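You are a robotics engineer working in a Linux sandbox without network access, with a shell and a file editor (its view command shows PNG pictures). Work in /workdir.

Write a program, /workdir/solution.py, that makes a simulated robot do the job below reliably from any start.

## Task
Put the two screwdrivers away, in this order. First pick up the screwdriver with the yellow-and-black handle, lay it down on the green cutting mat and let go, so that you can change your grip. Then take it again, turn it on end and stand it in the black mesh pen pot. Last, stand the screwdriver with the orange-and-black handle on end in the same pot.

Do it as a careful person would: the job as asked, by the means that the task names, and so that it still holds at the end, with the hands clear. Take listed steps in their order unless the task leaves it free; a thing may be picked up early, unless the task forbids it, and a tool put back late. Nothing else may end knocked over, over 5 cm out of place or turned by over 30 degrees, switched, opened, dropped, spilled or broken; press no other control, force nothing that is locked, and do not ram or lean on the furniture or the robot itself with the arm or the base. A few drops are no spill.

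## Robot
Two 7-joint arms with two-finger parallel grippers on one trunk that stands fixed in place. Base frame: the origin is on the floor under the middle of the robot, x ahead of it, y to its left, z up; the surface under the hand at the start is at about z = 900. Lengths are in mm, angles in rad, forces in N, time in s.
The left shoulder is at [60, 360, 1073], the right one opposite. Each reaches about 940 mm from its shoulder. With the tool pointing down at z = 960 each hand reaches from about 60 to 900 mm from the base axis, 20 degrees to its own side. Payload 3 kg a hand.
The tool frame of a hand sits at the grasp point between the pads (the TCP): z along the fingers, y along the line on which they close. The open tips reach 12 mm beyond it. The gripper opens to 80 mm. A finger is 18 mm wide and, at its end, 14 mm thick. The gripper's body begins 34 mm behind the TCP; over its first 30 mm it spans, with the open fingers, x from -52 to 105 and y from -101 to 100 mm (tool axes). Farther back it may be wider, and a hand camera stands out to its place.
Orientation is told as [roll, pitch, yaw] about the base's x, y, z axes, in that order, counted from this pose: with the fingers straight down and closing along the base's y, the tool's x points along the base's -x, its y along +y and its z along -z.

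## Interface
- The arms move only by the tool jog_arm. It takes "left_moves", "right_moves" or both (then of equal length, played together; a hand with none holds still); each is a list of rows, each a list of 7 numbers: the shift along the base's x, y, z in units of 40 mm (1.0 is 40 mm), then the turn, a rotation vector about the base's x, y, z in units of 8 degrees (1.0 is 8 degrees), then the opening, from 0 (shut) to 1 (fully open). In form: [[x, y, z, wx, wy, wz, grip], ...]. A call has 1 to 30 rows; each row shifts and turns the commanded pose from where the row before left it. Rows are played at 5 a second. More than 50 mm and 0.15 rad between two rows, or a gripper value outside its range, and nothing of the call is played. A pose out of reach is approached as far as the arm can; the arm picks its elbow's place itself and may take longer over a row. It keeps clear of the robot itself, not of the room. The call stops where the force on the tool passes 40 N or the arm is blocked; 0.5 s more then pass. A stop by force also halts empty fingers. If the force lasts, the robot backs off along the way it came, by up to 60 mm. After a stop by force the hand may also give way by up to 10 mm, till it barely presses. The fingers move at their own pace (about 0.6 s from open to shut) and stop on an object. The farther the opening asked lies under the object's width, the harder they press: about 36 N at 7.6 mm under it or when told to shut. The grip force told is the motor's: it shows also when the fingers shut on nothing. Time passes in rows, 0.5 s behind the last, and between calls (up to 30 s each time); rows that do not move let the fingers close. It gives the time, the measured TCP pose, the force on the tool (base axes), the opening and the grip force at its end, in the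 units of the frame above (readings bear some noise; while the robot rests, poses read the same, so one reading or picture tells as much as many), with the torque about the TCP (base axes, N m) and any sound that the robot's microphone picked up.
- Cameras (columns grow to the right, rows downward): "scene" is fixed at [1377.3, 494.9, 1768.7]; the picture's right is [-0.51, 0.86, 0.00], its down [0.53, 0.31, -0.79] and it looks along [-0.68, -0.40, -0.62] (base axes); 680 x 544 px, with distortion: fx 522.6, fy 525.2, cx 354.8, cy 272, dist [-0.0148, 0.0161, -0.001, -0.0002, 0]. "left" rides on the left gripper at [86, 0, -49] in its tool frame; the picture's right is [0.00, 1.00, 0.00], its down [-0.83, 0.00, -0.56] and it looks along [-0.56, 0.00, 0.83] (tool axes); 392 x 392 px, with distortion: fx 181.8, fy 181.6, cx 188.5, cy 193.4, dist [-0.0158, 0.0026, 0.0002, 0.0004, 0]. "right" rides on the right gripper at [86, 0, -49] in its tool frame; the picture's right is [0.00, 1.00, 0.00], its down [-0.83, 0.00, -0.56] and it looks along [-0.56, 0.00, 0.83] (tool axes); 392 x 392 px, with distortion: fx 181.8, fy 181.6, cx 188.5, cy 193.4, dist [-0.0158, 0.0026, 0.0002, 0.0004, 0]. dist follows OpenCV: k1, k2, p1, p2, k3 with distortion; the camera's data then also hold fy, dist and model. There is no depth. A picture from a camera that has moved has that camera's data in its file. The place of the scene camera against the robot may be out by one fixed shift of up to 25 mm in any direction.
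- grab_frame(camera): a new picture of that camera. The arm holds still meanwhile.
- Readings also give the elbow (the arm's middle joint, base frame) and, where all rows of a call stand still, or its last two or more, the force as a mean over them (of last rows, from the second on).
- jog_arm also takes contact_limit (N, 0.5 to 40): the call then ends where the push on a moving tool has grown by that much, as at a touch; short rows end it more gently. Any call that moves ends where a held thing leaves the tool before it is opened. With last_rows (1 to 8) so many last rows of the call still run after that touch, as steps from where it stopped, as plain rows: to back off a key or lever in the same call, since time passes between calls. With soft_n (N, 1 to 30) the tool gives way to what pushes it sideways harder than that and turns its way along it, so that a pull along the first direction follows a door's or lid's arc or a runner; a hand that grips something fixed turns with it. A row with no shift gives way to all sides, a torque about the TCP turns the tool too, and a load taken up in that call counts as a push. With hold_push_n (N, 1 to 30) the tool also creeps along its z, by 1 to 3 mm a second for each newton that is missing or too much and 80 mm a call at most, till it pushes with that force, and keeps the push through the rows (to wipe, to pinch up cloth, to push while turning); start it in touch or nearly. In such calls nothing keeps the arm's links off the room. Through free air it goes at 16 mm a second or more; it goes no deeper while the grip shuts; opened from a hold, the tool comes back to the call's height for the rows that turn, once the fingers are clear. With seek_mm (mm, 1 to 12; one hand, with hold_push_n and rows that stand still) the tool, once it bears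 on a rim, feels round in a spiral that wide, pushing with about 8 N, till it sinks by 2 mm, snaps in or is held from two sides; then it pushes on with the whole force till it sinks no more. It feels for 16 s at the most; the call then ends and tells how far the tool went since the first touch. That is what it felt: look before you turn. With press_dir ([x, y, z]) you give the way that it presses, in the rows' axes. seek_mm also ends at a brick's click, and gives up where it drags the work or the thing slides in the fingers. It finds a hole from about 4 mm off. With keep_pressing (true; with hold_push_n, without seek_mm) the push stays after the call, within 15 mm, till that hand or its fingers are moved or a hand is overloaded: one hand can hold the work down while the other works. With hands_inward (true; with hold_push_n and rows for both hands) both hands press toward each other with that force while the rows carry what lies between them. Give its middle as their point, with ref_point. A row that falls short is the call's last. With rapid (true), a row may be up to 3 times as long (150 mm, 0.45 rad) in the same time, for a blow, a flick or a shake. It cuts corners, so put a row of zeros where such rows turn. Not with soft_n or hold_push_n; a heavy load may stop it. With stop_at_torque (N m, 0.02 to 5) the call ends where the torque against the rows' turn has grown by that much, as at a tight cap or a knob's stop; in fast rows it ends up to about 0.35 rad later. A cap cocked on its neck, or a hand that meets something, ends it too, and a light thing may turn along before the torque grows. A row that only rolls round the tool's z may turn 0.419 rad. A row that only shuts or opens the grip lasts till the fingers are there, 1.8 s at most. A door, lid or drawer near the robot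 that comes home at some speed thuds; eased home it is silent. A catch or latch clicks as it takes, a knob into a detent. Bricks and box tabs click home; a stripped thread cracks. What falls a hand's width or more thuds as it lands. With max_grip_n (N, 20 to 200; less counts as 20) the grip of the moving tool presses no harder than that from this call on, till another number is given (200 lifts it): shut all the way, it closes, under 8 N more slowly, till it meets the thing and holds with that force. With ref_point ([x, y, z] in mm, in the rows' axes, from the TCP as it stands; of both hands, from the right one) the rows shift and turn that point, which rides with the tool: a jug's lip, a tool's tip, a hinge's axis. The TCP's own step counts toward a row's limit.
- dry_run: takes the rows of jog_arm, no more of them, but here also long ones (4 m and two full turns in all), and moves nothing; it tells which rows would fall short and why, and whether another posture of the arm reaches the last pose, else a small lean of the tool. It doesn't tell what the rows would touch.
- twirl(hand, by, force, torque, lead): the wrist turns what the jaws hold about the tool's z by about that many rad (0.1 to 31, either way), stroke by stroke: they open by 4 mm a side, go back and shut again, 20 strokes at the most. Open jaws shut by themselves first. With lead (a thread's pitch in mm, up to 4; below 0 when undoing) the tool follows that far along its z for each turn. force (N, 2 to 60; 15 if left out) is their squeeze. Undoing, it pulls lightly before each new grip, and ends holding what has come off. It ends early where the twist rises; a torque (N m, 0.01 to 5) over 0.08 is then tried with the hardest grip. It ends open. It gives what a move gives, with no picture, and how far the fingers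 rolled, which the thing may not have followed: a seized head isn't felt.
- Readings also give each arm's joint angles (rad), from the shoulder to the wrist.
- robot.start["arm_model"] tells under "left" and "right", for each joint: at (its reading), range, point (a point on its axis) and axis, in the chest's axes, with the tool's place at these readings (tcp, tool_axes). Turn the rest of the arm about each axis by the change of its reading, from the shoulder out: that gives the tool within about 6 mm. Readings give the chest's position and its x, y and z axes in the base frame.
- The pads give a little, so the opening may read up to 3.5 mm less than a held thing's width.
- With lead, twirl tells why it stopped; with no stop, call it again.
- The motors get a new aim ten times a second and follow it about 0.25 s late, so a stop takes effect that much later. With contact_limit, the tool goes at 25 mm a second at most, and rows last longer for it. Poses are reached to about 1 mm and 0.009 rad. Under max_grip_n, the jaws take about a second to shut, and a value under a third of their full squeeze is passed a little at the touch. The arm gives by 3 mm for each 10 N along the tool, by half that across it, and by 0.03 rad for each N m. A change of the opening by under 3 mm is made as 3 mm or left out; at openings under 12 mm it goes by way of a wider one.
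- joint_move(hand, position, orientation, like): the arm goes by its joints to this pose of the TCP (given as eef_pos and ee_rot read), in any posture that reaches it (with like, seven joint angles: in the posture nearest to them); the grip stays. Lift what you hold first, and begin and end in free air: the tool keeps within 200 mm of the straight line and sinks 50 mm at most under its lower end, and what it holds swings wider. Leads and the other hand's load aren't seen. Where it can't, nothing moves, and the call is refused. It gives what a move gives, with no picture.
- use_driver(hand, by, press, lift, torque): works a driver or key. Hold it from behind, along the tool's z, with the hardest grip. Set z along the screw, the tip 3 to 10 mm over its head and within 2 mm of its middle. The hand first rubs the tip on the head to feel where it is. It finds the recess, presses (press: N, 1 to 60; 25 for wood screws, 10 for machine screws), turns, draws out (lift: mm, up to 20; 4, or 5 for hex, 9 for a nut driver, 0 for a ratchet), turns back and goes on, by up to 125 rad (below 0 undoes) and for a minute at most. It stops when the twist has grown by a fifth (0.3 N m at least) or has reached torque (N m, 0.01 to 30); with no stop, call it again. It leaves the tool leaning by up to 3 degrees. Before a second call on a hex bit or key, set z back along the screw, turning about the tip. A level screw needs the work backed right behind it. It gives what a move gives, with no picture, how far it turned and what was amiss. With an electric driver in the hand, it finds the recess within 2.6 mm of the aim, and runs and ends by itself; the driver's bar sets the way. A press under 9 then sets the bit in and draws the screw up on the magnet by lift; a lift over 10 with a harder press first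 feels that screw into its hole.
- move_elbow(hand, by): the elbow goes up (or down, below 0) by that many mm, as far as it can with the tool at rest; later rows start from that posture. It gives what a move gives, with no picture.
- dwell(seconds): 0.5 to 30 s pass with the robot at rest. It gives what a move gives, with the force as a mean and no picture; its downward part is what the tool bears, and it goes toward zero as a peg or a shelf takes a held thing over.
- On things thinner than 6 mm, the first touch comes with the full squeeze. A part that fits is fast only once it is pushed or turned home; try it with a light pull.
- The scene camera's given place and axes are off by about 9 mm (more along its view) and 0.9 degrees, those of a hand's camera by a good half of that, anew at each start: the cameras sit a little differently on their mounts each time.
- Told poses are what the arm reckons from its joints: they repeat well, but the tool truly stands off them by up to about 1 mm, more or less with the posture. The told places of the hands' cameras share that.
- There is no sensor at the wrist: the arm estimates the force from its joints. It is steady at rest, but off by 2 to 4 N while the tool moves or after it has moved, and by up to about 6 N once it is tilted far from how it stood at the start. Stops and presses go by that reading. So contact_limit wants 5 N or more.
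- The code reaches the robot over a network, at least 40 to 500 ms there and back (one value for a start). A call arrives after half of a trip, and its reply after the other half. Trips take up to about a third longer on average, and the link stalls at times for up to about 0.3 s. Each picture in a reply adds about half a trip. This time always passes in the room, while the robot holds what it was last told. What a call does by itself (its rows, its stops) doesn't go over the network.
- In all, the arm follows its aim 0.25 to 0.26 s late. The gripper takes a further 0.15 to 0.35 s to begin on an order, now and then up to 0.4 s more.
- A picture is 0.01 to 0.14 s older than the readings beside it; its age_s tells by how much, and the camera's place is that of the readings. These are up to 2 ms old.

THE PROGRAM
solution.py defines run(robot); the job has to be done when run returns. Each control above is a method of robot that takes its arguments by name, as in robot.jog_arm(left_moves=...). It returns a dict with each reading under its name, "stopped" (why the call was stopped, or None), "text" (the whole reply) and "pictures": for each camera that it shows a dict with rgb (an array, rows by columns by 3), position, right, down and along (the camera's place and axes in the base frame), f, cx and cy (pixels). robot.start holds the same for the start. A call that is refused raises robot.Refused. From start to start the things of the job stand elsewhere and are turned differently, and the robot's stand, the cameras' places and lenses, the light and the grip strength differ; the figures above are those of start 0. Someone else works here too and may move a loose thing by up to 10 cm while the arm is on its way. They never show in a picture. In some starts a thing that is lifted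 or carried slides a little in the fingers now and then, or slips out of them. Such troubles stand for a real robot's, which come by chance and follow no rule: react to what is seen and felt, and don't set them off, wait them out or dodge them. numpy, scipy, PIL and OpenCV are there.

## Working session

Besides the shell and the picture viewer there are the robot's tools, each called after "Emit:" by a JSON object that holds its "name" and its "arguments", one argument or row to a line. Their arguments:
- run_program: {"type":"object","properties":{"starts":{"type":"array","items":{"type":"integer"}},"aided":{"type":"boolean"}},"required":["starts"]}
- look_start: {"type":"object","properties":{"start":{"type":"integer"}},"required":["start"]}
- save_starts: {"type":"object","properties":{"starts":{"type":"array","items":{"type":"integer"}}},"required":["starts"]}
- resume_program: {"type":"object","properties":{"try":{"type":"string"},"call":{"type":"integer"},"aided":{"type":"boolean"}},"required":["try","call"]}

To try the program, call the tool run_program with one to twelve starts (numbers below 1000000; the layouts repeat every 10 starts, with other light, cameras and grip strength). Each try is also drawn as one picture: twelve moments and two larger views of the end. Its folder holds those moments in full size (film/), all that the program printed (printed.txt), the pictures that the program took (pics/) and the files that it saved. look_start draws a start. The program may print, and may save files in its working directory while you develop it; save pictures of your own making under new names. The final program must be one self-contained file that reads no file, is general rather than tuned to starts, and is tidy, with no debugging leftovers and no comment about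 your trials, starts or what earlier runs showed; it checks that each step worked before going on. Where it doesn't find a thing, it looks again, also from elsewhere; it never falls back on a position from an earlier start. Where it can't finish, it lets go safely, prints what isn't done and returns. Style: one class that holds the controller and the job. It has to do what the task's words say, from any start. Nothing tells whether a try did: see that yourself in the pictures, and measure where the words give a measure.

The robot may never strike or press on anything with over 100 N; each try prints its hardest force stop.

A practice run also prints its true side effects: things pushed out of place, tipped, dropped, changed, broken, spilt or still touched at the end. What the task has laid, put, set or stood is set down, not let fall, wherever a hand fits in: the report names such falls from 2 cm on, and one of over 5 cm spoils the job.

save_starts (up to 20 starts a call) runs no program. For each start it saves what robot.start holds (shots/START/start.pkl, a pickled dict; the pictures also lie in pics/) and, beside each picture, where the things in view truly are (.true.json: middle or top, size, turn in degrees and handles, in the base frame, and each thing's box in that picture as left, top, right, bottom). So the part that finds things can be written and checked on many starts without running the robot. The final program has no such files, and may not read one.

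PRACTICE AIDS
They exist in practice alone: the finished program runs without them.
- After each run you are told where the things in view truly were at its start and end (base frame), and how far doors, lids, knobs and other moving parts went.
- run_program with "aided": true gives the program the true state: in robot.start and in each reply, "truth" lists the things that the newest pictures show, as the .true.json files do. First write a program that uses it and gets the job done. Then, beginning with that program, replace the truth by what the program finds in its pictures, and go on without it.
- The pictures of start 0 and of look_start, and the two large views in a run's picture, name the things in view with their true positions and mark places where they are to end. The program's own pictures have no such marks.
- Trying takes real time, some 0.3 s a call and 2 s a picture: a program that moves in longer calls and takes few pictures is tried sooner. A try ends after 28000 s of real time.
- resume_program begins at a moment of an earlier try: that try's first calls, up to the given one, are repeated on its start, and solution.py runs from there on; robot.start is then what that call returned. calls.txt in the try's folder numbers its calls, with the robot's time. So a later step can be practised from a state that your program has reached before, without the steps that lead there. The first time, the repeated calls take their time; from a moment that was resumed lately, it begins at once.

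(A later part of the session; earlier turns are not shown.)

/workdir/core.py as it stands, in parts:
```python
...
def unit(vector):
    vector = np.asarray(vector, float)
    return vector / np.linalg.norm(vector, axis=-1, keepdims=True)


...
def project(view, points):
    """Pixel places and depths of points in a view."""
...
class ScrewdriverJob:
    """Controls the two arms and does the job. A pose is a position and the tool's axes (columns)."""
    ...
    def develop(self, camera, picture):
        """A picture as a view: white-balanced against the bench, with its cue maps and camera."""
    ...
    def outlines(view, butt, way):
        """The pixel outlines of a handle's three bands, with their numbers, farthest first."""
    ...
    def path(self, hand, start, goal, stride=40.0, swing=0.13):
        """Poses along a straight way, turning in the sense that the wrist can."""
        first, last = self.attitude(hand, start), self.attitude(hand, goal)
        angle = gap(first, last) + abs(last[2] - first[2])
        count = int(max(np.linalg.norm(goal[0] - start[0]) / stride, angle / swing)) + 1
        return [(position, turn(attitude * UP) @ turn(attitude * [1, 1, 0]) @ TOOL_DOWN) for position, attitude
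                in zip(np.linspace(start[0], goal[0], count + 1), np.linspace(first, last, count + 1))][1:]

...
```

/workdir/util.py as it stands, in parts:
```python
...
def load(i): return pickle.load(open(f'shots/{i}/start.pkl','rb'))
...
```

```bash
cd /workdir && cat src/job.py src/tail.py src/dev.py
```

```text
    # ------------------------------------------------------------------ finding things

    def sweep(self):
        """Yields new views of the bench: from above with each free hand, from the room, then from more places."""
        places = [(True, 300.0), None, (False, 300.0), (True, 80.0), (False, 40.0), (True, 560.0), (False, 560.0)]
        for place in places:
            if place is None:
                yield self.look("scene")
                continue
            for hand in SIDE:
                if not self.held[hand]:
                    near, y = place[0], SIDE[hand] * place[1]
                    self.park(OTHER[hand])
                    self.travel(hand, self.looking_down(np.array([470.0, y, 1330.0]), np.pi) if near
                                else (np.array([640.0, y, 1220.0]), TOOL_DOWN), slack=40.0)
                    yield self.look(hand, overview=True)

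    def find_pot(self, views):
        for view in views:
            pot = self.see_pot(view)
            if pot and pot.match > 0.45:
                self.pot = pot.foot
                return
        raise RuntimeError("the pot was not found")

    def calibrate(self, hand):
        """Finds how a hand's camera sits on its mount, by looking at the pot from three sides."""
        self.park(OTHER[hand])
        for _ in range(3):
            views, feet = [], []
            for top in (125.0, -115.0, None):
                self.travel(hand, self.looking_down(self.pot + 300 * UP, SIDE[hand] * np.radians(top)) if top
                            else self.watching_pot(hand), slack=30.0)
                views.append(self.look(hand, overview=True))
                pot = self.see_pot(views[-1], free_height=True)
                if not pot:
                    self.find_pot(self.sweep())
                    break
                feet.append(pot.foot)
                self.pot = at_height(pot.foot, BENCH_Z)
            else:
                mount, foot, miss = self.solve_mount(views, feet)
                if miss < 2.5:
                    self.mount[hand], self.pot = mount, foot
                    for view in self.overviews:
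                        self.remount(view, self.mount[view.camera])
                    return
        raise RuntimeError(f"the {hand} camera's sightings of the pot do not agree")

    def survey(self):
        """Looks the bench over, finds the pot and the screwdrivers and calibrates both hands' cameras."""
        sweep = self.sweep()
        views = [next(sweep), next(sweep)]
        self.find_pot(chain(views, sweep))
        for hand in ("right", "left"):
            self.calibrate(hand)
        self.draw_plan()
        for name in HUES:
            fits = filter(None, (self.see_lying(name, view) for view in self.overviews))
            self.lying[name] = max(fits, key=lambda fit: fit.match + fit.black, default=None)

    def overlook(self, name, guess):
        """Looks down on the place where a screwdriver should lie. Returns the hand over it, or None if it isn't seen."""
        for _ in range(3):
            middle = guess.butt + LENGTH / 2 * guess.way
            hand = "left" if middle[1] > 0 else "right"
            poses = [raised(self.gripping(guess, LENGTH / 2, facing=facing), BENCH_Z + 220) for facing in (1, -1)]
            self.park(OTHER[hand])
            self.travel(hand, poses[0] if self.wrist_room(hand, poses[0]) > 0 else poses[1], slack=25.0)
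            seen = self.see_lying(name, self.look(hand, overview=True))
            self.lying[name] = seen
            self.draw_plan()
            if not seen:
                return None
            if gap(seen.butt, guess.butt) < 40 and seen.way @ guess.way > 0.9:
                return hand
            guess = seen
        return None

    def find(self, name):
        """Finds a lying screwdriver, where it was last seen or anywhere else. Returns the hand that is over it."""
        for guess in chain([self.lying[name]], (self.see_lying(name, view) for view in self.sweep())):
            hand = guess and self.overlook(name, guess)
            if hand:
                return hand
        raise RuntimeError(f"the {name} screwdriver was not found")

    # ------------------------------------------------------------------ picking up and laying down

    def choose_grip(self, hand, name, by_shaft):
        """The grip (along, lean, facing) that leaves the hand the most room; None if none will do."""
        grips = [(SHAFT_GRIP, SHAFT_LEAN, 1), (SHAFT_GRIP - 12, SHAFT_LEAN / 2, 1)] if by_shaft else [
            (HANDLE_GRIP + shift, 0.0, facing) for shift in (0, -18, 12) for facing in (1, -1)]
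        rated = []
        for rank, grip in enumerate(grips):
            pose = self.gripping(self.lying[name], *grip)
            outline = pose[0] + HAND_FACE @ pose[1].T
            if self.wrist_room(hand, pose) > 0 and gap(outline, self.pot).min() > POT_RADIUS + 2:
                rated.append((min(self.room(outline).min(), 15.0) - 2 * rank, grip, pose))
        for room, grip, pose in sorted(rated, key=lambda option: -option[0]):
            if (room > -25 or not by_shaft) and self.reachable(hand, raised(pose, pose[0][2] + 80), pose):
                return grip
        return None

    def still_there(self, name, hand, grip, tolerance):
        """Looks at a screwdriver from close by. Returns its pose if the place to grip it has not moved."""
        last = self.lying[name]
        seen = self.fit_driver(name, self.look(hand), last.butt, last.way, LYING_FREEDOMS)
        shift = self.gripping(seen, *grip)[0] - self.gripping(last, *grip)[0]
        return seen if seen.match > 0.35 and np.linalg.norm(shift - 0.4 * (shift @ last.way) * last.way) < tolerance else None

    def pick_up(self, name, by_shaft):
        """Grips a lying screwdriver, by its handle if its shaft can't be taken. Returns the hand."""
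        for _ in range(5):
            hand = self.find(name)
            grip = by_shaft and self.choose_grip(hand, name, True) or self.choose_grip(hand, name, False)
            if not grip:
                raise RuntimeError(f"there is no room for the hand at the {name} screwdriver")
            pose = self.gripping(self.lying[name], *grip)
            if apart(self.pose(hand), (self.pose(hand)[0], pose[1])) > 50:
                self.travel(hand, raised(pose, BENCH_Z + 220), slack=10.0)
            self.opening[hand] = GRIP_OPENING
            self.go(hand, raised(pose, pose[0][2] + 80), stride=25.0)
            seen = self.still_there(name, hand, grip, 15.0)
            if not seen:
                continue
            self.lying[name] = seen
            pose = self.gripping(seen, *grip)
            self.go(hand, raised(pose, pose[0][2] + 70), stride=25.0)
            if self.lower(hand, pose, pose[0][2] + 4) and self.still_there(name, hand, grip, 10.0):
                on_shaft = grip[0] > NECK_AT
                width = self.set_opening(hand, 0.0)
                if 3.0 < width < 9.0 if on_shaft else 22.0 < width < 40.0:
                    position, axes = self.pose(hand)
                    way = unit(axes.T @ seen.way * [1, 0, 1])
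                    gripped = axes.T @ (seen.butt + grip[0] * seen.way - position) * [1, 0, 1]
                    self.held[hand] = SimpleNamespace(name=name, butt=gripped - grip[0] * way, way=way, by_shaft=on_shaft)
                    return hand
                self.set_opening(hand, GRIP_OPENING)
        raise RuntimeError(f"the {name} screwdriver could not be gripped")

    def choose_spot(self, hand, on_mat):
        """The pose for laying the held screwdriver on bare ground, where the hand can then take it by its shaft."""
        held, here = self.held[hand], self.pose(hand)[0]
        ground = self.plan.bare_mat if on_mat else self.plan.bare
        room = self.room(plan_points(BENCH_Z + 50))
        cells = plan_points(BENCH_Z + HANDLE_RADIUS)
        butts = cells[::2, ::2][(ground[::2, ::2] > 14) & (SIDE[hand] * cells[::2, ::2, 1] > -60)]
        along, radius = np.arange(0.0, LENGTH + 10, 20.0), np.repeat([20.0, 8.0], 6)
        spots = []
        for way in level(np.radians(np.arange(0, 360, 15))):
            margin = (on_plan(ground, butts[:, None] + along[:, None] * way) - radius).min(1, initial=np.inf)
            places, margin = butts[margin > 0], margin[margin > 0]
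            poses = [self.placing(held, STILL, way, UP),
                     self.gripping(SimpleNamespace(butt=STILL, way=way), SHAFT_GRIP, SHAFT_LEAN)]
            score = np.minimum(2 * margin, 30.0)
            for offset, axes in poses:
                positions = places + offset
                strain = np.abs(wrap(azimuth(-axes[:, 0]) - self.easy_yaw(hand, positions)))
                score = np.min([score, on_plan(room, positions[:, None] + HAND_FACE @ axes.T).min(1),
                                on_plan(self.plan.bare, positions[:, None] + FINGERS @ axes.T).min(1) * 2 - 10,
                                200 * (WRIST_RANGE - 0.1 - strain), SIDE[hand] * positions[:, 1] - 20,
                                (gap(positions, SHOULDER[hand]) - 240) / 2, (780 - gap(positions, SHOULDER[hand])) / 2], axis=0)
            swing = abs(self.attitude(hand, (here, poses[0][1]))[2] - self.attitude(hand, self.pose(hand))[2])
            score -= 0.01 * gap(places + poses[0][0], here) + 0.5 * swing
            if len(places):
                spots.append((score.max(), places[score.argmax()], way))
        for score, butt, way in sorted(spots, key=lambda spot: -spot[0])[:8]:
            spot = SimpleNamespace(butt=butt + (self.at_rest(butt + HANDLE_GRIP * way) - butt) * UP, way=way)
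            pose = self.placing(held, spot.butt, way, UP)
            if score > -45 and self.reachable(hand, raised(pose, CLUTTER_Z), pose, self.gripping(spot, SHAFT_GRIP, SHAFT_LEAN)):
                return pose
        raise RuntimeError("no bare place was found to lay the screwdriver on")

    def carry(self, hand, goal):
        """Lifts the held screwdriver and takes it to above a pose, as low as the things on the way allow."""
        held, start = self.held[hand], self.pose(hand)
        body = np.vstack([held.butt + np.linspace(0, LENGTH, 8)[:, None] * held.way, HAND_FACE])
        for height in BENCH_Z + np.array([65.0, 100.0, 150.0, 270.0, 380.0]):
            way = self.path(hand, raised(start, height), raised(goal, height))
            points = np.array([position + body @ axes.T for position, axes in way]) - 18 * UP
            if points[..., 2].min() > BENCH_Z + 35 and self.room(points).min() > 18:
                break
        self.go(hand, raised(start, height), stride=20.0, slack=5.0)
        self.go(hand, raised(goal, height), stride=25.0)

    def lay_down(self, hand, on_mat):
        """Lays the held screwdriver on a bare place, lets go and lifts the hand."""
        pose = self.choose_spot(hand, on_mat)
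        self.carry(hand, pose)
        self.go(hand, raised(pose, min(self.pose(hand)[0][2], pose[0][2] + 90)), stride=20.0)
        if not self.lower(hand, raised(pose, pose[0][2] - 5), pose[0][2] + 6):
            self.lower(hand, raised(pose, pose[0][2] - 5), pose[0][2] + 6, touch=10.0)
        self.forget_held(hand)
        self.set_opening(hand, GRIP_OPENING)
        self.go(hand, raised(self.pose(hand), BENCH_Z + 120), stride=20.0, slack=5.0)

    def lay_on_mat(self, name):
        self.lay_down(self.pick_up(name, by_shaft=False), on_mat=True)
        self.find(name)
        driver = self.lying[name]
        if on_plan(self.plan.mat, driver.butt + np.array([[10.0], [LENGTH - 30]]) * driver.way).min() < 0.5:
            raise RuntimeError(f"the {name} screwdriver does not lie on the mat")
        self.laid_on_mat = True

    # ------------------------------------------------------------------ standing in the pot

    def place_in_pot(self, hand):
        """Where the butt is to stand, from the pot's axis, and which way the tip is to point.

        The first screwdriver leans on the wall away from where the second hand will come from;
        the second stands opposite it.
        """
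        if self.standing:
            side, offset, lean = -level(azimuth(sum(self.standing.values()))), 17.5, np.radians(2.0)
        else:
            side, offset, lean = level(SIDE[hand] * np.radians(120.0)), 15.0, np.radians(5.5)
        return offset * side, UP * np.cos(lean) + side * np.sin(lean)

    def line_up(self, hand, offset, way, back):
        """Brings the held screwdriver over its place in the pot, guided by the other hand's camera."""
        held, watcher = self.held[hand], OTHER[hand]
        for _ in range(8):
            if apart(self.pose(watcher), self.watching_pot(watcher)) > 25:
                self.travel(watcher, self.watching_pot(watcher), slack=20.0)
            view = self.look(watcher)
            expected = self.pot
            self.find_pot(chain([view], self.sweep()))
            over = at_height(self.pot + offset, POT_RIM_Z + 25)
            if gap(self.pot, expected) > 30 or apart(self.pose(watcher), self.watching_pot(watcher)) > 60:
                self.park(watcher)
                self.travel(hand, self.placing(held, over + 90 * back, way, back))
                continue
            seen = self.see_held(hand, view)
            if seen.match < 0.4:
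                raise RuntimeError(f"the {held.name} screwdriver is not seen in the hand")
            position, axes = self.pose(hand)
            held.butt, held.way = axes.T @ (seen.butt - position), axes.T @ seen.way
            if np.linalg.norm(seen.butt - over) < 2.5 and seen.way @ way > np.cos(0.04):
                return
            self.go(hand, self.placing(held, over, way, back), stride=15.0, slack=1.0)
        raise RuntimeError(f"the {held.name} screwdriver could not be lined up with the pot")

    def sink(self, hand):
        """Lowers the held screwdriver into the pot. Returns whether it is seen to stand on the pot's floor."""
        held = self.held[hand]
        position, axes = self.pose(hand)
        seated = POT_FLOOR_Z - (axes @ held.butt)[2]
        goal = at_height(position, seated - 10), axes
        if not self.lower(hand, goal, seated + 6) and self.pose(hand)[0][2] < seated + POT_HEIGHT - 15:
            self.lower(hand, goal, seated + 6, touch=13.0)
        view = self.look(OTHER[hand])
        pot, seen = self.see_pot(view), self.see_held(hand, view, may_swing=False)
        if not pot or seen.match < 0.2:
            return False
        self.pot = pot.foot
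        return gap(seen.butt, self.pot) < POT_RADIUS - 5 and seen.butt[2] < POT_FLOOR_Z + 10

    def check_standing(self):
        """Notes which screwdrivers both hands' cameras see standing in the pot."""
        views = [self.look(hand) for hand in SIDE]
        necks = {name: self.see_standing(name, views) for name in HUES}
        self.standing = {name: neck for name, neck in necks.items() if neck is not None}

    def stand_in_pot(self, name):
        """Takes a lying screwdriver by its shaft, turns it on end and stands it in the pot."""
        hand = self.pick_up(name, by_shaft=True)
        held = self.held[hand]
        if not held.by_shaft:
            self.lay_down(hand, on_mat=False)
            return
        offset, way = self.place_in_pot(hand)
        back = level(SIDE[hand] * np.radians(60.0))
        upright = self.placing(held, at_height(self.pot + 105 * back, POT_RIM_Z + 25), way, back)
        self.carry(hand, (upright[0], self.placing(held, STILL, -level(SIDE[hand] * np.radians(40.0)), UP)[1]))
        self.go(hand, upright, stride=20.0)
        for _ in range(3):
            self.line_up(hand, offset, way, back)
            over = self.pose(hand)
            if self.sink(hand):
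                break
            self.go(hand, over, stride=10.0)
            offset = 0.8 * offset
        else:
            raise RuntimeError(f"the {name} screwdriver did not go down into the pot")
        self.held[hand], self.lying[name] = None, None
        self.standing[name] = offset
        for opening in (0.2, 0.45):
            self.set_opening(hand, opening)
        position, axes = self.pose(hand)
        self.go(hand, (position - 100 * axes[:, 2], axes), stride=15.0, slack=5.0)
        self.set_opening(hand, 1.0)
        self.check_standing()

    # ------------------------------------------------------------------ the job

    def stand_back(self):
        """Lays down what a hand still holds and draws both hands back."""
        for hand in sorted(SIDE, key=lambda hand: bool(self.held[hand])):
            if self.held[hand]:
                self.lay_down(hand, on_mat=False)
            if self.opening[hand] < 1.0:
                self.set_opening(hand, 1.0)
            self.park(hand)

    def let_go(self):
        """Lowers what a hand still holds straight down till it rests, and opens the hand."""
        for hand in SIDE:
            with suppress(RuntimeError, self.robot.Refused):
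                if self.held[hand]:
                    self.lower(hand, raised(self.pose(hand), BENCH_Z + HANDLE_RADIUS), BENCH_Z + 25)
            self.held[hand] = None
            with suppress(RuntimeError, self.robot.Refused):
                self.set_opening(hand, 1.0)
                self.park(hand)

    def steps_left(self):
        """What is still to do, in order, each as its words and its action."""
        steps = [("look the bench over", self.survey)] if self.plan is None else []
        if not self.laid_on_mat:
            steps.append(("lay the yellow screwdriver on the mat", partial(self.lay_on_mat, "yellow")))
        return steps + [(f"stand the {name} screwdriver in the pot", partial(self.stand_in_pot, name))
                        for name in HUES if name not in self.standing]

    def run(self):
        self.overviews = [self.develop(hand, self.robot.start["pictures"][hand]) for hand in SIDE]
        for _ in range(14):
            try:
                if self.steps_left():
                    self.steps_left()[0][1]()
                if not self.steps_left():
                    self.stand_back()
                    print("Both screwdrivers stand in the pot.")
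                    return
            except (RuntimeError, self.robot.Refused) as setback:
                print(f"Setback: {setback}.")
                try:
                    self.stand_back()
                except (RuntimeError, self.robot.Refused):
                    self.let_go()
        self.let_go()
        print("Not done: " + "; ".join(words for words, _ in self.steps_left()) + ".")


def run(robot):
    ScrewdriverJob(robot).run()


import pickle, time, traceback
TN={'yellow':'flat screwdriver','orange':'cross screwdriver','pot':'pen pot'}
def fmt(x):
    if isinstance(x,SimpleNamespace): return '{'+' '.join(f'{k}={fmt(v)}' for k,v in vars(x).items() if k not in('rgb','light','dark','colour','unmasked','green','pale','room','told_eye','told_axes','focal','centre','dist','axes'))+'}'
    if isinstance(x,np.ndarray): return str(np.round(x,2 if np.abs(x).max(initial=0)<1.1 else 1).tolist()) if x.size<8 and x.ndim<2 else 'arr'
    if isinstance(x,(float,np.floating)): return f'{x:.2f}'
    if isinstance(x,(tuple,list)): return '('+','.join(fmt(v) for v in x)+')'
    if isinstance(x,dict): return '{'+','.join(f'{k}:{fmt(v)}' for k,v in x.items())+'}'
    return str(x)[:90]
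def tr(k,t):
    c=np.array(t['centre'])
    if k=='pot': return f"pot {fmt(c)} tilt {t['tilt']}"
    w=unit(c-t['handles'][0]); return f"{k} butt {fmt(c-w*(t['size'][0]/2+3))} way {fmt(w)}"
class Spy:
    def __init__(s,robot,log): s.r=robot; s.log=log; s.start=robot.start; s.Refused=robot.Refused; s.n=0; s.k=0; s.T={}; s.t=0
    def __getattr__(s,name):
        def call(**kw):
            r=getattr(s.r,name)(**kw); s.k+=1; s.t=r.get('time_s',s.t)
            if name=='grab_frame':
                s.n+=1; pickle.dump(r,open(f"v{s.n:02d}_{kw['camera']}.pkl",'wb'))
                T={t['name']:t for t in r.get('truth',[])}
                s.log(f"PIC v{s.n:02d} {kw['camera']} call {s.k} "+' '.join(tr(k,T[v]) for k,v in TN.items() if v in T))
            elif name=='jog_arm':
                h='left' if 'left_moves' in kw else 'right'
                s.log(f"  jog {s.k} {h} n{len(kw[h+'_moves'])} {kw.get('contact_limit','')} t {s.t} at {r[h+'_eef_pos']} w {r[h+'_width']} g {r[h+'_grasp_force']} F {r[h+'_ft_force']} q7 {r[h+'_joint angles'][6]} {(r['stopped'] or '')[:110]} {'SOUND '+str(r.get('sound')) if r.get('sound') else ''}")
            elif name=='dry_run' and 'every row' not in r['text']: s.log('  dry '+r['text'][:300])
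            return r
        return call
def run(robot):
    f=open('log.txt','w')
    def log(t): f.write(t+'\n'); f.flush()
    job=ScrewdriverJob(Spy(robot,log))
    def wrap_(name):
        fn=getattr(job,name)
        def w(*a,**k):
            t=time.process_time()
            try: r=fn(*a,**k)
            except Exception as e:
                log(f'{name} RAISED {e!r}'); raise
            log(f"{name}({','.join(x for x in a if isinstance(x,str))}) -> {fmt(r)} [{time.process_time()-t:.1f}s]")
            if name in('choose_spot','survey'): pickle.dump({k:v for k,v in vars(job).items() if k in('plan','pot','lying','mount','held')},open(f'state_{name}_{job.robot.k}.pkl','wb'))
            return r
        setattr(job,name,w)
    for n in ('see_pot','solve_mount','see_lying','see_held','see_standing','still_there','choose_grip','choose_spot','sink','survey','lay_on_mat','stand_in_pot','pick_up','stand_back','line_up'): wrap_(n)
    fd=job.fit_driver
    def fit(name,view,butt,way,fr):
        r=fd(name,view,butt,way,fr); log(f'    fit {name} {fmt(r)}'); return r
    job.fit_driver=fit
    job.run()
```

```bash
cd /workdir && ls runs | tail -20 && grep -n "" runs/007_start6/log.txt | cut -c1-260 | sed -n '95,190p'
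```

```text
002_start0
003_start0
004_start4
005_start1
005_start2
005_start3
005_start5
005_start6
005_start7
006_start4
007_start0
007_start1
007_start2
007_start3
007_start5
007_start6
95:  jog 31 left n26  t 54.6 at [669.7, 392.9, 1049.6] w 32.7 g 32.9 F [-0.1, 0.2, -1.5] q7 -1.609  
96:  jog 32 left n2  t 55.5 at [668.0, 394.5, 1009.7] w 32.7 g 33.1 F [-0.3, 1.0, -0.6] q7 -1.609  
97:  jog 33 left n22 6.0 t 60.8 at [668.5, 394.0, 919.3] w 32.7 g 33.1 F [1.0, 1.7, 1.4] q7 -1.595 stopped in row 22 (left hand): the force on the tool changed by as much as was asked; the commanded pose now l 
98:  jog 34 left n1  t 62.0 at [667.5, 393.6, 919.2] w 57.6 g 0.1 F [1.2, 1.5, 1.0] q7 -1.597  
99:  jog 35 left n6  t 63.8 at [667.5, 394.1, 1020.2] w 57.6 g 0.0 F [-0.4, -0.5, -1.3] q7 -1.611  
100:  jog 36 left n1  t 64.5 at [667.8, 394.2, 1059.5] w 57.6 g 0.1 F [0.5, 0.7, -0.8] q7 -1.614  
101:  jog 37 left n2  t 65.5 at [668.4, 443.2, 1120.1] w 57.6 g 0.1 F [0.3, -0.4, -1.0] q7 -1.703  
102:  jog 38 left n1  t 66.7 at [668.5, 443.4, 1120.0] w 79.5 g 0.0 F [0.3, -0.6, -0.8] q7 -1.703  
103:PIC v12 left call 39 yellow butt [666.2, 337.0, 918.0] way [0.02, 1.0, 0.0] orange butt [345.8, -283.0, 915.0] way [0.82, -0.57, 0.0] pot [438.0, -86.0, 949.0] tilt 0
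104:    fit yellow {butt=[667.8, 339.5, 918.5] way=[0.02, 1.0, 0.0] match=0.82 black=0.94}
105:    fit yellow {butt=[670.1, 443.0, 918.5] way=[-0.02, -1.0, 0.0] match=0.69 black=0.92}
106:see_lying(yellow) -> {butt=[667.8, 339.5, 918.5] way=[0.02, 1.0, 0.0] match=0.82 black=0.94} [0.0s]
107:lay_on_mat(yellow) -> None [0.9s]
108:PIC v13 left call 40 yellow butt [666.2, 337.0, 918.0] way [0.02, 1.0, 0.0] orange butt [345.8, -283.0, 915.0] way [0.82, -0.57, 0.0] pot [438.0, -86.0, 949.0] tilt 0
109:    fit yellow {butt=[667.7, 339.4, 918.5] way=[0.02, 1.0, 0.0] match=0.82 black=0.93}
110:    fit yellow {butt=[669.8, 442.9, 918.5] way=[-0.02, -1.0, 0.0] match=0.69 black=0.92}
111:see_lying(yellow) -> {butt=[667.7, 339.4, 918.5] way=[0.02, 1.0, 0.0] match=0.82 black=0.93} [0.0s]
112:choose_grip(left,yellow) -> (145.00,0.21,1) [0.0s]
113:  jog 42 left n6  t 69.5 at [672.1, 484.0, 999.6] w 57.6 g 0.1 F [1.2, 0.1, -0.7] q7 -1.95  
114:PIC v14 left call 43 yellow butt [666.2, 337.0, 918.0] way [0.02, 1.0, 0.0] orange butt [345.8, -283.0, 915.0] way [0.82, -0.57, 0.0] pot [438.0, -86.0, 949.0] tilt 0
115:    fit yellow {butt=[665.7, 340.5, 918.5] way=[0.04, 1.0, 0.0] match=0.77 black=0.96}
116:still_there(yellow,left) -> {butt=[665.7, 340.5, 918.5] way=[0.04, 1.0, 0.0] match=0.77 black=0.96} [0.0s]
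117:  jog 44 left n1  t 70.4 at [670.3, 485.7, 991.0] w 57.6 g 0.0 F [1.8, 0.1, 0.6] q7 -1.965  
118:  jog 45 left n16 6.0 t 74.2 at [670.4, 485.5, 920.2] w 57.6 g 0.1 F [0.5, 0.3, 0.6] q7 -1.991  
119:PIC v15 left call 46 yellow butt [666.2, 337.0, 918.0] way [0.02, 1.0, 0.0] orange butt [345.8, -283.0, 915.0] way [0.82, -0.57, 0.0] pot [438.0, -86.0, 949.0] tilt 0
120:    fit yellow {butt=[665.7, 346.3, 918.5] way=[0.03, 1.0, 0.0] match=0.73 black=0.81}
121:still_there(yellow,left) -> {butt=[665.7, 346.3, 918.5] way=[0.03, 1.0, 0.0] match=0.73 black=0.81} [0.0s]
122:  jog 47 left n1  t 75.7 at [670.7, 485.5, 920.0] w 5.1 g 33.0 F [0.8, 0.3, 0.5] q7 -1.991  
123:pick_up(yellow) -> left [0.4s]
124:  jog 48 left n7  t 77.7 at [670.6, 485.6, 1050.0] w 5.1 g 33.3 F [1.2, 0.1, -1.8] q7 -1.936  
125:  jog 49 left n21  t 82.5 at [485.8, 19.5, 1049.8] w 5.1 g 33.0 F [1.1, 1.4, -1.6] q7 1.564  
126:  jog 50 left n15  t 86.2 at [486.1, 19.4, 1167.3] w 5.1 g 33.5 F [0.1, -2.6, -2.0] q7 0.909  
127:  jog 51 right n21  t 91.0 at [490.7, -277.8, 1110.4] w 80.1 g 0.0 F [-2.6, -0.1, 3.6] q7 0.771  
128:PIC v16 right call 52 yellow butt [491.5, 4.9, 1019.5] way [-0.05, 0.08, 1.0] orange butt [345.8, -283.0, 915.0] way [0.82, -0.57, 0.0] pot [438.0, -86.0, 949.0] tilt 0
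129:see_pot() -> {foot=[437.2, -85.7, 900.0] rim=0.30 base=0.35 match=0.66} [0.1s]
130:    fit yellow {butt=[494.1, 9.2, 1020.1] way=[-0.09, 0.0, 1.0] match=0.83 black=0.91}
131:see_held(left) -> {butt=[494.1, 9.2, 1020.1] way=[-0.09, 0.0, 1.0] match=0.83 black=0.91} [0.0s]
132:  jog 53 left n7  t 93.2 at [427.7, -50.3, 1169.1] w 5.1 g 33.2 F [0.7, -0.1, -1.5] q7 0.873  
133:PIC v17 right call 54 yellow butt [426.0, -77.4, 1023.5] way [0.0, 0.17, 0.99] orange butt [345.8, -283.0, 915.0] way [0.82, -0.57, 0.0] pot [438.0, -86.0, 949.0] tilt 0
134:see_pot() -> {foot=[437.4, -85.7, 900.0] rim=0.30 base=0.34 match=0.65} [0.1s]
135:    fit yellow {butt=[428.3, -73.5, 1023.9] way=[-0.03, 0.12, 0.99] match=0.86 black=0.94}
136:see_held(left) -> {butt=[428.3, -73.5, 1023.9] way=[-0.03, 0.12, 0.99] match=0.86 black=0.94} [0.0s]
137:line_up(left) -> None [0.2s]
138:  jog 55 left n30 6.0 t 99.9 at [428.0, -50.9, 1048.0] w 5.1 g 32.9 F [0.0, -2.5, 0.9] q7 0.642 stopped in row 29 (left hand): the force on the tool changed by as much as was asked; the commanded pose now l 
139:PIC v18 right call 56 yellow butt [427.0, -77.1, 902.5] way [0.0, 0.16, 0.99] orange butt [345.8, -283.0, 915.0] way [0.82, -0.57, 0.0] pot [437.0, -84.0, 949.0] tilt 0
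140:see_pot() -> {foot=[435.8, -83.0, 900.0] rim=0.26 base=0.35 match=0.61} [0.1s]
141:    fit yellow {butt=[428.6, -75.0, 903.3] way=[-0.03, 0.12, 0.99] match=0.80 black=0.93}
142:see_held(left) -> {butt=[428.6, -75.0, 903.3] way=[-0.03, 0.12, 0.99] match=0.80 black=0.93} [0.0s]
143:sink(left) -> True [0.1s]
144:  jog 57 left n1  t 101.1 at [428.0, -50.7, 1047.9] w 16.2 g 0.0 F [-0.2, -1.8, 0.9] q7 0.642  
145:  jog 58 left n1  t 102.3 at [428.0, -50.7, 1048.0] w 36.0 g 0.0 F [-0.3, -1.8, 0.8] q7 0.642  
146:  jog 59 left n7  t 104.2 at [477.2, 36.3, 1054.4] w 36.0 g 0.0 F [-0.8, -2.5, 0.1] q7 0.663  
147:  jog 60 left n1  t 106.1 at [476.7, 36.5, 1054.4] w 80.1 g 0.0 F [-0.4, -2.2, -0.5] q7 0.661  
148:PIC v19 left call 61 yellow butt [426.2, -76.7, 902.3] way [0.32, -0.17, 0.93] orange butt [345.8, -283.0, 915.0] way [0.82, -0.57, 0.0] pot [437.0, -84.0, 949.0] tilt 0
149:PIC v20 right call 62 yellow butt [426.2, -76.7, 902.3] way [0.32, -0.17, 0.93] orange butt [345.8, -283.0, 915.0] way [0.82, -0.57, 0.0] pot [437.0, -84.0, 949.0] tilt 0
150:see_standing(yellow) -> [18.1, -9.4, -0.0] [0.0s]
151:see_standing(orange) -> None [0.0s]
152:stand_in_pot(yellow) -> None [0.8s]
153:  jog 63 left n4  t 107.8 at [476.8, 36.7, 1176.5] w 80.1 g 0.1 F [0.8, -1.7, -1.6] q7 0.883  
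154:  jog 64 left n19  t 112.3 at [379.6, 500.0, 1250.8] w 80.1 g 0.1 F [0.8, -0.2, -0.5] q7 -0.396  
155:  jog 65 right n2  t 113.3 at [490.8, -277.7, 1176.5] w 80.1 g 0.0 F [-3.5, -1.6, 1.7] q7 0.909  
156:  jog 66 right n30  t 119.8 at [449.0, -328.9, 1175.9] w 80.1 g 0.0 F [-0.2, -0.7, 2.5] q7 -1.23  
157:  jog 67 right n10  t 122.4 at [431.9, -344.4, 1176.3] w 80.1 g 0.0 F [-0.6, -1.7, 1.4] q7 -2.22  
158:  jog 68 right n2  t 123.4 at [433.6, -343.2, 1119.6] w 80.1 g 0.0 F [-0.9, -0.6, 1.0] q7 -2.22  
159:PIC v21 right call 69 yellow butt [426.2, -76.7, 902.3] way [0.32, -0.17, 0.93] orange butt [345.8, -283.0, 915.0] way [0.82, -0.57, 0.0] pot [437.0, -84.0, 949.0] tilt 0
160:    fit orange {butt=[346.5, -280.3, 915.5] way=[0.81, -0.59, 0.0] match=0.81 black=0.91}
161:    fit orange {butt=[429.7, -341.6, 915.5] way=[-0.8, 0.6, 0.0] match=0.68 black=0.91}
162:see_lying(orange) -> {butt=[346.5, -280.3, 915.5] way=[0.81, -0.59, 0.0] match=0.81 black=0.91} [0.0s]
163:choose_grip(right,orange) -> (145.00,0.21,1) [0.0s]
164:  jog 71 right n6  t 125.8 at [464.0, -365.6, 997.4] w 57.9 g 0.0 F [-0.4, -0.4, 2.5] q7 -2.456  
165:PIC v22 right call 72 yellow butt [426.2, -76.7, 902.3] way [0.32, -0.17, 0.93] orange butt [345.8, -283.0, 915.0] way [0.82, -0.57, 0.0] pot [437.0, -84.0, 949.0] tilt 0
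166:    fit orange {butt=[348.6, -281.6, 915.5] way=[0.81, -0.59, 0.0] match=0.82 black=0.94}
167:still_there(orange,right) -> {butt=[348.6, -281.6, 915.5] way=[0.81, -0.59, 0.0] match=0.82 black=0.94} [0.0s]
168:  jog 73 right n1  t 126.7 at [465.8, -367.2, 986.8] w 57.9 g 0.0 F [0.6, -1.1, 2.7] q7 -2.48  
169:  jog 74 right n16 6.0 t 130.4 at [465.9, -367.1, 916.4] w 57.9 g 0.1 F [-0.6, -1.0, 3.4] q7 -2.611  
170:PIC v23 right call 75 yellow butt [426.2, -76.7, 902.3] way [0.32, -0.17, 0.93] orange butt [345.8, -283.0, 915.0] way [0.82, -0.57, 0.0] pot [437.0, -84.0, 949.0] tilt 0
171:    fit orange {butt=[350.3, -285.1, 915.5] way=[0.82, -0.57, 0.0] match=0.64 black=0.95}
172:still_there(orange,right) -> {butt=[350.3, -285.1, 915.5] way=[0.82, -0.57, 0.0] match=0.64 black=0.95} [0.0s]
173:  jog 76 right n1  t 132.4 at [465.6, -367.2, 916.3] w 5.1 g 32.8 F [-0.8, -0.4, 3.2] q7 -2.608  
174:pick_up(orange) -> right [0.5s]
175:  jog 77 right n13  t 135.6 at [465.3, -367.0, 1170.1] w 5.1 g 32.9 F [-0.2, -0.2, 1.3] q7 -2.37  
176:  jog 78 right n25  t 141.1 at [486.0, -172.0, 1169.4] w 5.1 g 32.9 F [-0.3, -1.3, 0.8] q7 1.122  
177:  jog 79 right n15  t 144.7 at [485.0, -171.9, 1168.6] w 5.1 g 33.2 F [-1.9, -1.9, 1.7] q7 0.887  
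178:  jog 80 left n21  t 149.6 at [487.4, 111.3, 1176.9] w 80.1 g 0.2 F [1.1, -1.5, -1.9] q7 0.995  
179:  jog 81 left n2  t 150.6 at [487.2, 109.9, 1109.9] w 80.1 g 0.1 F [1.4, -0.8, -0.5] q7 0.85  
180:PIC v24 left call 82 yellow butt [426.2, -76.7, 902.3] way [0.32, -0.17, 0.93] orange butt [486.8, -171.0, 1022.0] way [-0.02, 0.0, 1.0] pot [437.0, -84.0, 949.0] tilt 0
181:see_pot() -> {foot=[437.2, -81.3, 900.0] rim=0.23 base=0.32 match=0.55} [0.1s]
182:    fit orange {butt=[491.3, -179.1, 1020.6] way=[-0.09, 0.12, 0.99] match=0.83 black=0.87}
183:see_held(right) -> {butt=[491.3, -179.1, 1020.6] way=[-0.09, 0.12, 0.99] match=0.83 black=0.87} [0.0s]
184:  jog 83 right n8  t 153.0 at [422.8, -80.7, 1170.9] w 5.1 g 32.8 F [-3.6, -2.0, 3.6] q7 0.906  
185:PIC v25 left call 84 yellow butt [426.2, -76.7, 902.3] way [0.32, -0.17, 0.93] orange butt [415.4, -64.8, 1025.7] way [0.05, -0.11, 0.99] pot [437.0, -84.0, 949.0] tilt 0
186:see_pot() -> {foot=[436.8, -81.8, 900.0] rim=0.20 base=0.32 match=0.52} [0.1s]
187:    fit orange {butt=[418.8, -69.8, 1022.3] way=[-0.0, -0.02, 1.0] match=0.82 black=0.93}
188:see_held(right) -> {butt=[418.8, -69.8, 1022.3] way=[-0.0, -0.02, 1.0] match=0.82 black=0.93} [0.0s]
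189:  jog 85 right n1  t 154.0 at [421.3, -79.2, 1171.9] w 5.1 g 33.1 F [-2.3, -1.6, 2.7] q7 0.913  
190:PIC v26 left call 86 yellow butt [426.2, -76.7, 902.3] way [0.32, -0.17, 0.93] orange butt [420.0, -69.5, 1026.1] way [0.0, -0.05, 1.0] pot [437.0, -84.0, 949.0] tilt 0
```

```bash
cd /workdir && cat mont.py util.py && ls runs/007_start6 runs/007_start6/film && python3 -c "
import pickle
r=pickle.load(open('runs/007_start6/v20_right.pkl','rb')) if __import__('os').path.exists('runs/007_start6/v20_right.pkl') else None
import glob
f=sorted(glob.glob('runs/007_start6/v*.pkl'))[-1]
r=pickle.load(open(f,'rb'))
for t in r['truth']:
    if 'screw' in t['name'] or 'pot' in t['name']: print(t)
"
```

```text
import pickle,glob,cv2,numpy as np,sys
def mont(ims,n=4,out='view/m.png',size=392):
    ims=[cv2.resize(i,(size,size)) if i.shape[:2]!=(size,size) else i for i in ims]
    while len(ims)%n: ims.append(np.zeros_like(ims[0]))
    cv2.imwrite(out,np.vstack([np.hstack(ims[i:i+n]) for i in range(0,len(ims),n)]))
if __name__=='__main__':
    ims=[]
    for f in sorted(glob.glob(sys.argv[1]+'/v*.pkl')):
        r=pickle.load(open(f,'rb'))
        for c,p in r['pictures'].items():
            im=p['rgb'][...,::-1].copy(); cv2.putText(im,f.split('/')[-1][:-4],(5,18),0,.6,(0,0,255),2); ims.append(im)
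    mont(ims,size=330)
import numpy as np, cv2, pickle, json
def project(p, P):
    P=np.asarray(P,float); d=P-np.asarray(p['position'])
    z=d@np.asarray(p['along']); x=d@np.asarray(p['right'])/z; y=d@np.asarray(p['down'])/z
    k1,k2,p1,p2,k3=p['dist']; r2=x*x+y*y; g=1+k1*r2+k2*r2*r2+k3*r2**3
    xd=x*g+2*p1*x*y+p2*(r2+2*x*x); yd=y*g+p1*(r2+2*y*y)+2*p2*x*y
    return np.stack([p['f']*xd+p['cx'],p['fy']*yd+p['cy']],-1),z
def ortho(p,x0,x1,y0,y1,z,res=1.0):
    xs=np.arange(x1,x0,-res); ys=np.arange(y1,y0,-res)
    X,Y=np.meshgrid(xs,ys,indexing='ij')
    uv,d=project(p,np.stack([X,Y,np.full_like(X,z)],-1))
    uv[d<=0]=-10
    return cv2.remap(p['rgb'],uv[...,0].astype('f4'),uv[...,1].astype('f4'),cv2.INTER_CUBIC)
def load(i): return pickle.load(open(f'shots/{i}/start.pkl','rb'))
def truth(i):
    T={}
    for c in ('scene','left','right'):
        for t in json.load(open(f'shots/{i}/pics/000_{c}.true.json'))['things']: T[t['name']]=t
    return T
def loadpic(path):
    p=json.load(open(path.replace('.png','.json'))); p={k:(np.array(v) if isinstance(v,list) else v) for k,v in p.items()}
    p['rgb']=cv2.imread(path)[...,::-1].copy(); return p
runs/007_start6:
calls.txt
film
film.png
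log.txt
pics
printed.txt
solution.py
state_choose_spot_29.pkl
state_survey_19.pkl
v01_left.pkl
v02_right.pkl
v03_right.pkl
v04_right.pkl
v05_right.pkl
v06_left.pkl
v07_left.pkl
v08_left.pkl
v09_left.pkl
v10_left.pkl
v11_left.pkl
v12_left.pkl
v13_left.pkl
v14_left.pkl
v15_left.pkl
v16_right.pkl
v17_right.pkl
v18_right.pkl
v19_left.pkl
v20_right.pkl
v21_right.pkl
v22_right.pkl
v23_right.pkl
v24_left.pkl
v25_left.pkl
v26_left.pkl
v27_left.pkl
v28_left.pkl
v29_left.pkl
v30_scene.pkl
v31_left.pkl
v32_left.pkl
v33_left.pkl
v34_left.pkl
v35_left.pkl
v36_left.pkl
v37_left.pkl

runs/007_start6/film:
00_0s.png
01_15s.png
02_38s.png
03_55s.png
04_74s.png
05_91s.png
06_112s.png
07_127s.png
08_153s.png
09_172s.png
10_200s.png
11_220s.png
{'name': 'flat screwdriver', 'centre': [504.0, -388.0, 997.0], 'size': [214.0, 34.0, 31.0], 'yaw': -107.0, 'tilt': 87, 'foot_top_z': [897.0, 1098.0], 'handles': [[513.0, -357.0, 946.0]]}
{'name': 'pen pot', 'centre': [513.0, -361.0, 949.0], 'size': [80.0, 80.0, 98.0], 'yaw': -30.0, 'tilt': 0, 'foot_top_z': [900.0, 998.0]}
{'name': 'cross screwdriver', 'centre': [505.0, -351.0, 1066.0], 'size': [204.0, 34.0, 31.0], 'yaw': -65.0, 'tilt': 97, 'foot_top_z': [962.0, 1170.0], 'handles': [[502.0, -344.0, 1010.0]]}
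```

```bash
cd /workdir && cat ptest.py && cat > dbg5.py <<'EOF'
import pickle,sys,numpy as np,cv2
from core import *
from mont import mont
class R:
    start={}
TN={'yellow':'flat screwdriver','orange':'cross screwdriver','pot':'pen pot'}
def tpose(r,name):
    t={t['name']:t for t in r['truth']}[TN[name]]
    c=np.array(t['centre']); w=unit(c-t['handles'][0]); return c-w*(t['size'][0]/2+3),w,t
import glob
def mk(run):
    j=ScrewdriverJob(R); st=pickle.load(open(glob.glob(run+'/state_survey*')[0],'rb')); vars(j).update(st); return j
if __name__=='__main__':
    run='runs/007_start6'; j=mk(run); ims=[]
    for f,name,fb,fw in [('v16_right','yellow',[494.1, 9.2, 1020.1],[-0.09, 0.0, 1.0]),('v17_right','yellow',[428.3, -73.5, 1023.9],[-0.03, 0.12, 0.99]),('v24_left','orange',[491.3, -179.1, 1020.6],[-0.09, 0.12, 0.99]),('v25_left','orange',[418.8, -69.8, 1022.3],[-0.0, -0.02, 1.0])]:
        r=pickle.load(open(f'{run}/{f}.pkl','rb')); cam=f.split('_')[1]
        v=j.develop(cam,r['pictures'][cam]); b,w,t=tpose(r,name); print(t)
        S=4; im=cv2.resize(r['pictures'][cam]['rgb'][...,::-1],None,fx=S,fy=S,interpolation=cv2.INTER_CUBIC)
        for bb,ww,col in((b,w,(0,255,0)),(np.array(fb),unit(fw),(255,0,255))):
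            for _,o in j.outlines(v,bb,ww): cv2.polylines(im,[np.int32((o+.5)*S)],True,col,1)
            p=project(v,bb+np.array([[106],[214]])*ww)[0]; cv2.line(im,tuple(np.int32((p[0]+.5)*S)),tuple(np.int32((p[1]+.5)*S)),col,1)
        c=np.int32(project(v,b+100*w)[0]*S); x0=max(c[0]-200,0); y0=max(c[1]-430,0)
        ims.append(im[y0:y0+800,x0:x0+400])
    cv2.imwrite('view/m.png',np.hstack(ims))
EOF
python3 dbg5.py
```

```text
import glob,pickle,time,sys
from core import *
from util import truth,load
def pic(f):
    r=pickle.load(open(f,'rb')); return list(r['pictures'].items())[0]
def job(st): return ScrewdriverJob(SimpleNamespace(start=load(st)))
if __name__=='__main__':
  from mont import mont
  ims=[]
  for st in (1,2,3,5,6,7):
    p=job(st); T=truth(st); p.pot=at_height(T['pen pot']['centre'],900)
    for h in SIDE:
        vs=[p.develop(*pic(f)) for f in sorted(glob.glob(f'runs/005_start{st}/v*_{h}_*.pkl')) if 'pot' in f or 'obs' in f]
        p.mount[h]=p.solve_mount(vs,[p.see_pot(v,True).foot for v in vs])[0]
    fs=[f for f in sorted(glob.glob(f'runs/005_start{st}/v*.pkl')) if 'mat' not in f]
    p.overviews=[p.develop(h,load(st)['pictures'][h]) for h in SIDE]+[p.develop(*pic(f)) for f in fs]
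    t=time.time(); p.draw_plan(); print(st,'plan %.1fs'%(time.time()-t)); s=''
    for v,tag in zip(p.overviews+[p.develop('scene',load(st)['pictures']['scene'])],['s','s']+[f.split('_')[-1][:-4] for f in fs]+['scene']):
        for n,tn in (('yellow','flat screwdriver'),('orange','cross screwdriver')):
            r=p.see_lying(n,v); t=T[tn]; d=level(np.radians(t['yaw'])); b=np.array(t['centre'])-d*(t['size'][0]/2+3)
            if r is not None:
                e=r.butt+r.way*60-b-d*60; s+=f" {tag}.{n[0]}:{e@d:.0f},{e@np.cross(UP,d):.0f},{np.degrees(wrap(azimuth(r.way)-azimuth(d))):.0f}d {r.match:.2f}/{r.black:.2f}"
                if tag=='top': p.lying[n]=r
    print('    ',s); p.draw_plan()
    room=p.room(plan_points(950.))
    im=np.dstack([np.clip(p.plan.bare*4,0,255),np.clip(p.plan.bare_mat*6,0,255),p.plan.mat*80]); im2=np.dstack([np.clip(room*3+100,0,255)*(room>0)]*2+[np.clip(room*2+100,0,255)])
    ims.append(cv2.resize(np.uint8(np.hstack([im,im2])[::-1,::-1]),None,fx=1.6,fy=1.0))
  cv2.imwrite('view/m.png',np.vstack(ims))
{'name': 'flat screwdriver', 'centre': [486.0, 14.0, 1129.0], 'size': [214.0, 34.0, 31.0], 'yaw': 122.0, 'tilt': 93, 'foot_top_z': [1021.0, 1238.0], 'handles': [[489.0, 9.0, 1069.0]]}
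{'name': 'flat screwdriver', 'centre': [426.0, -59.0, 1132.0], 'size': [214.0, 34.0, 31.0], 'yaw': 90.0, 'tilt': 98, 'foot_top_z': [1023.0, 1241.0], 'handles': [[426.0, -69.0, 1073.0]]}
{'name': 'cross screwdriver', 'centre': [485.0, -171.0, 1127.0], 'size': [204.0, 34.0, 31.0], 'yaw': 170.0, 'tilt': 89, 'foot_top_z': [1024.0, 1229.0], 'handles': [[486.0, -171.0, 1070.0]]}
{'name': 'cross screwdriver', 'centre': [421.0, -76.0, 1130.0], 'size': [204.0, 34.0, 31.0], 'yaw': -69.0, 'tilt': 96, 'foot_top_z': [1026.0, 1233.0], 'handles': [[418.0, -70.0, 1074.0]]}
```

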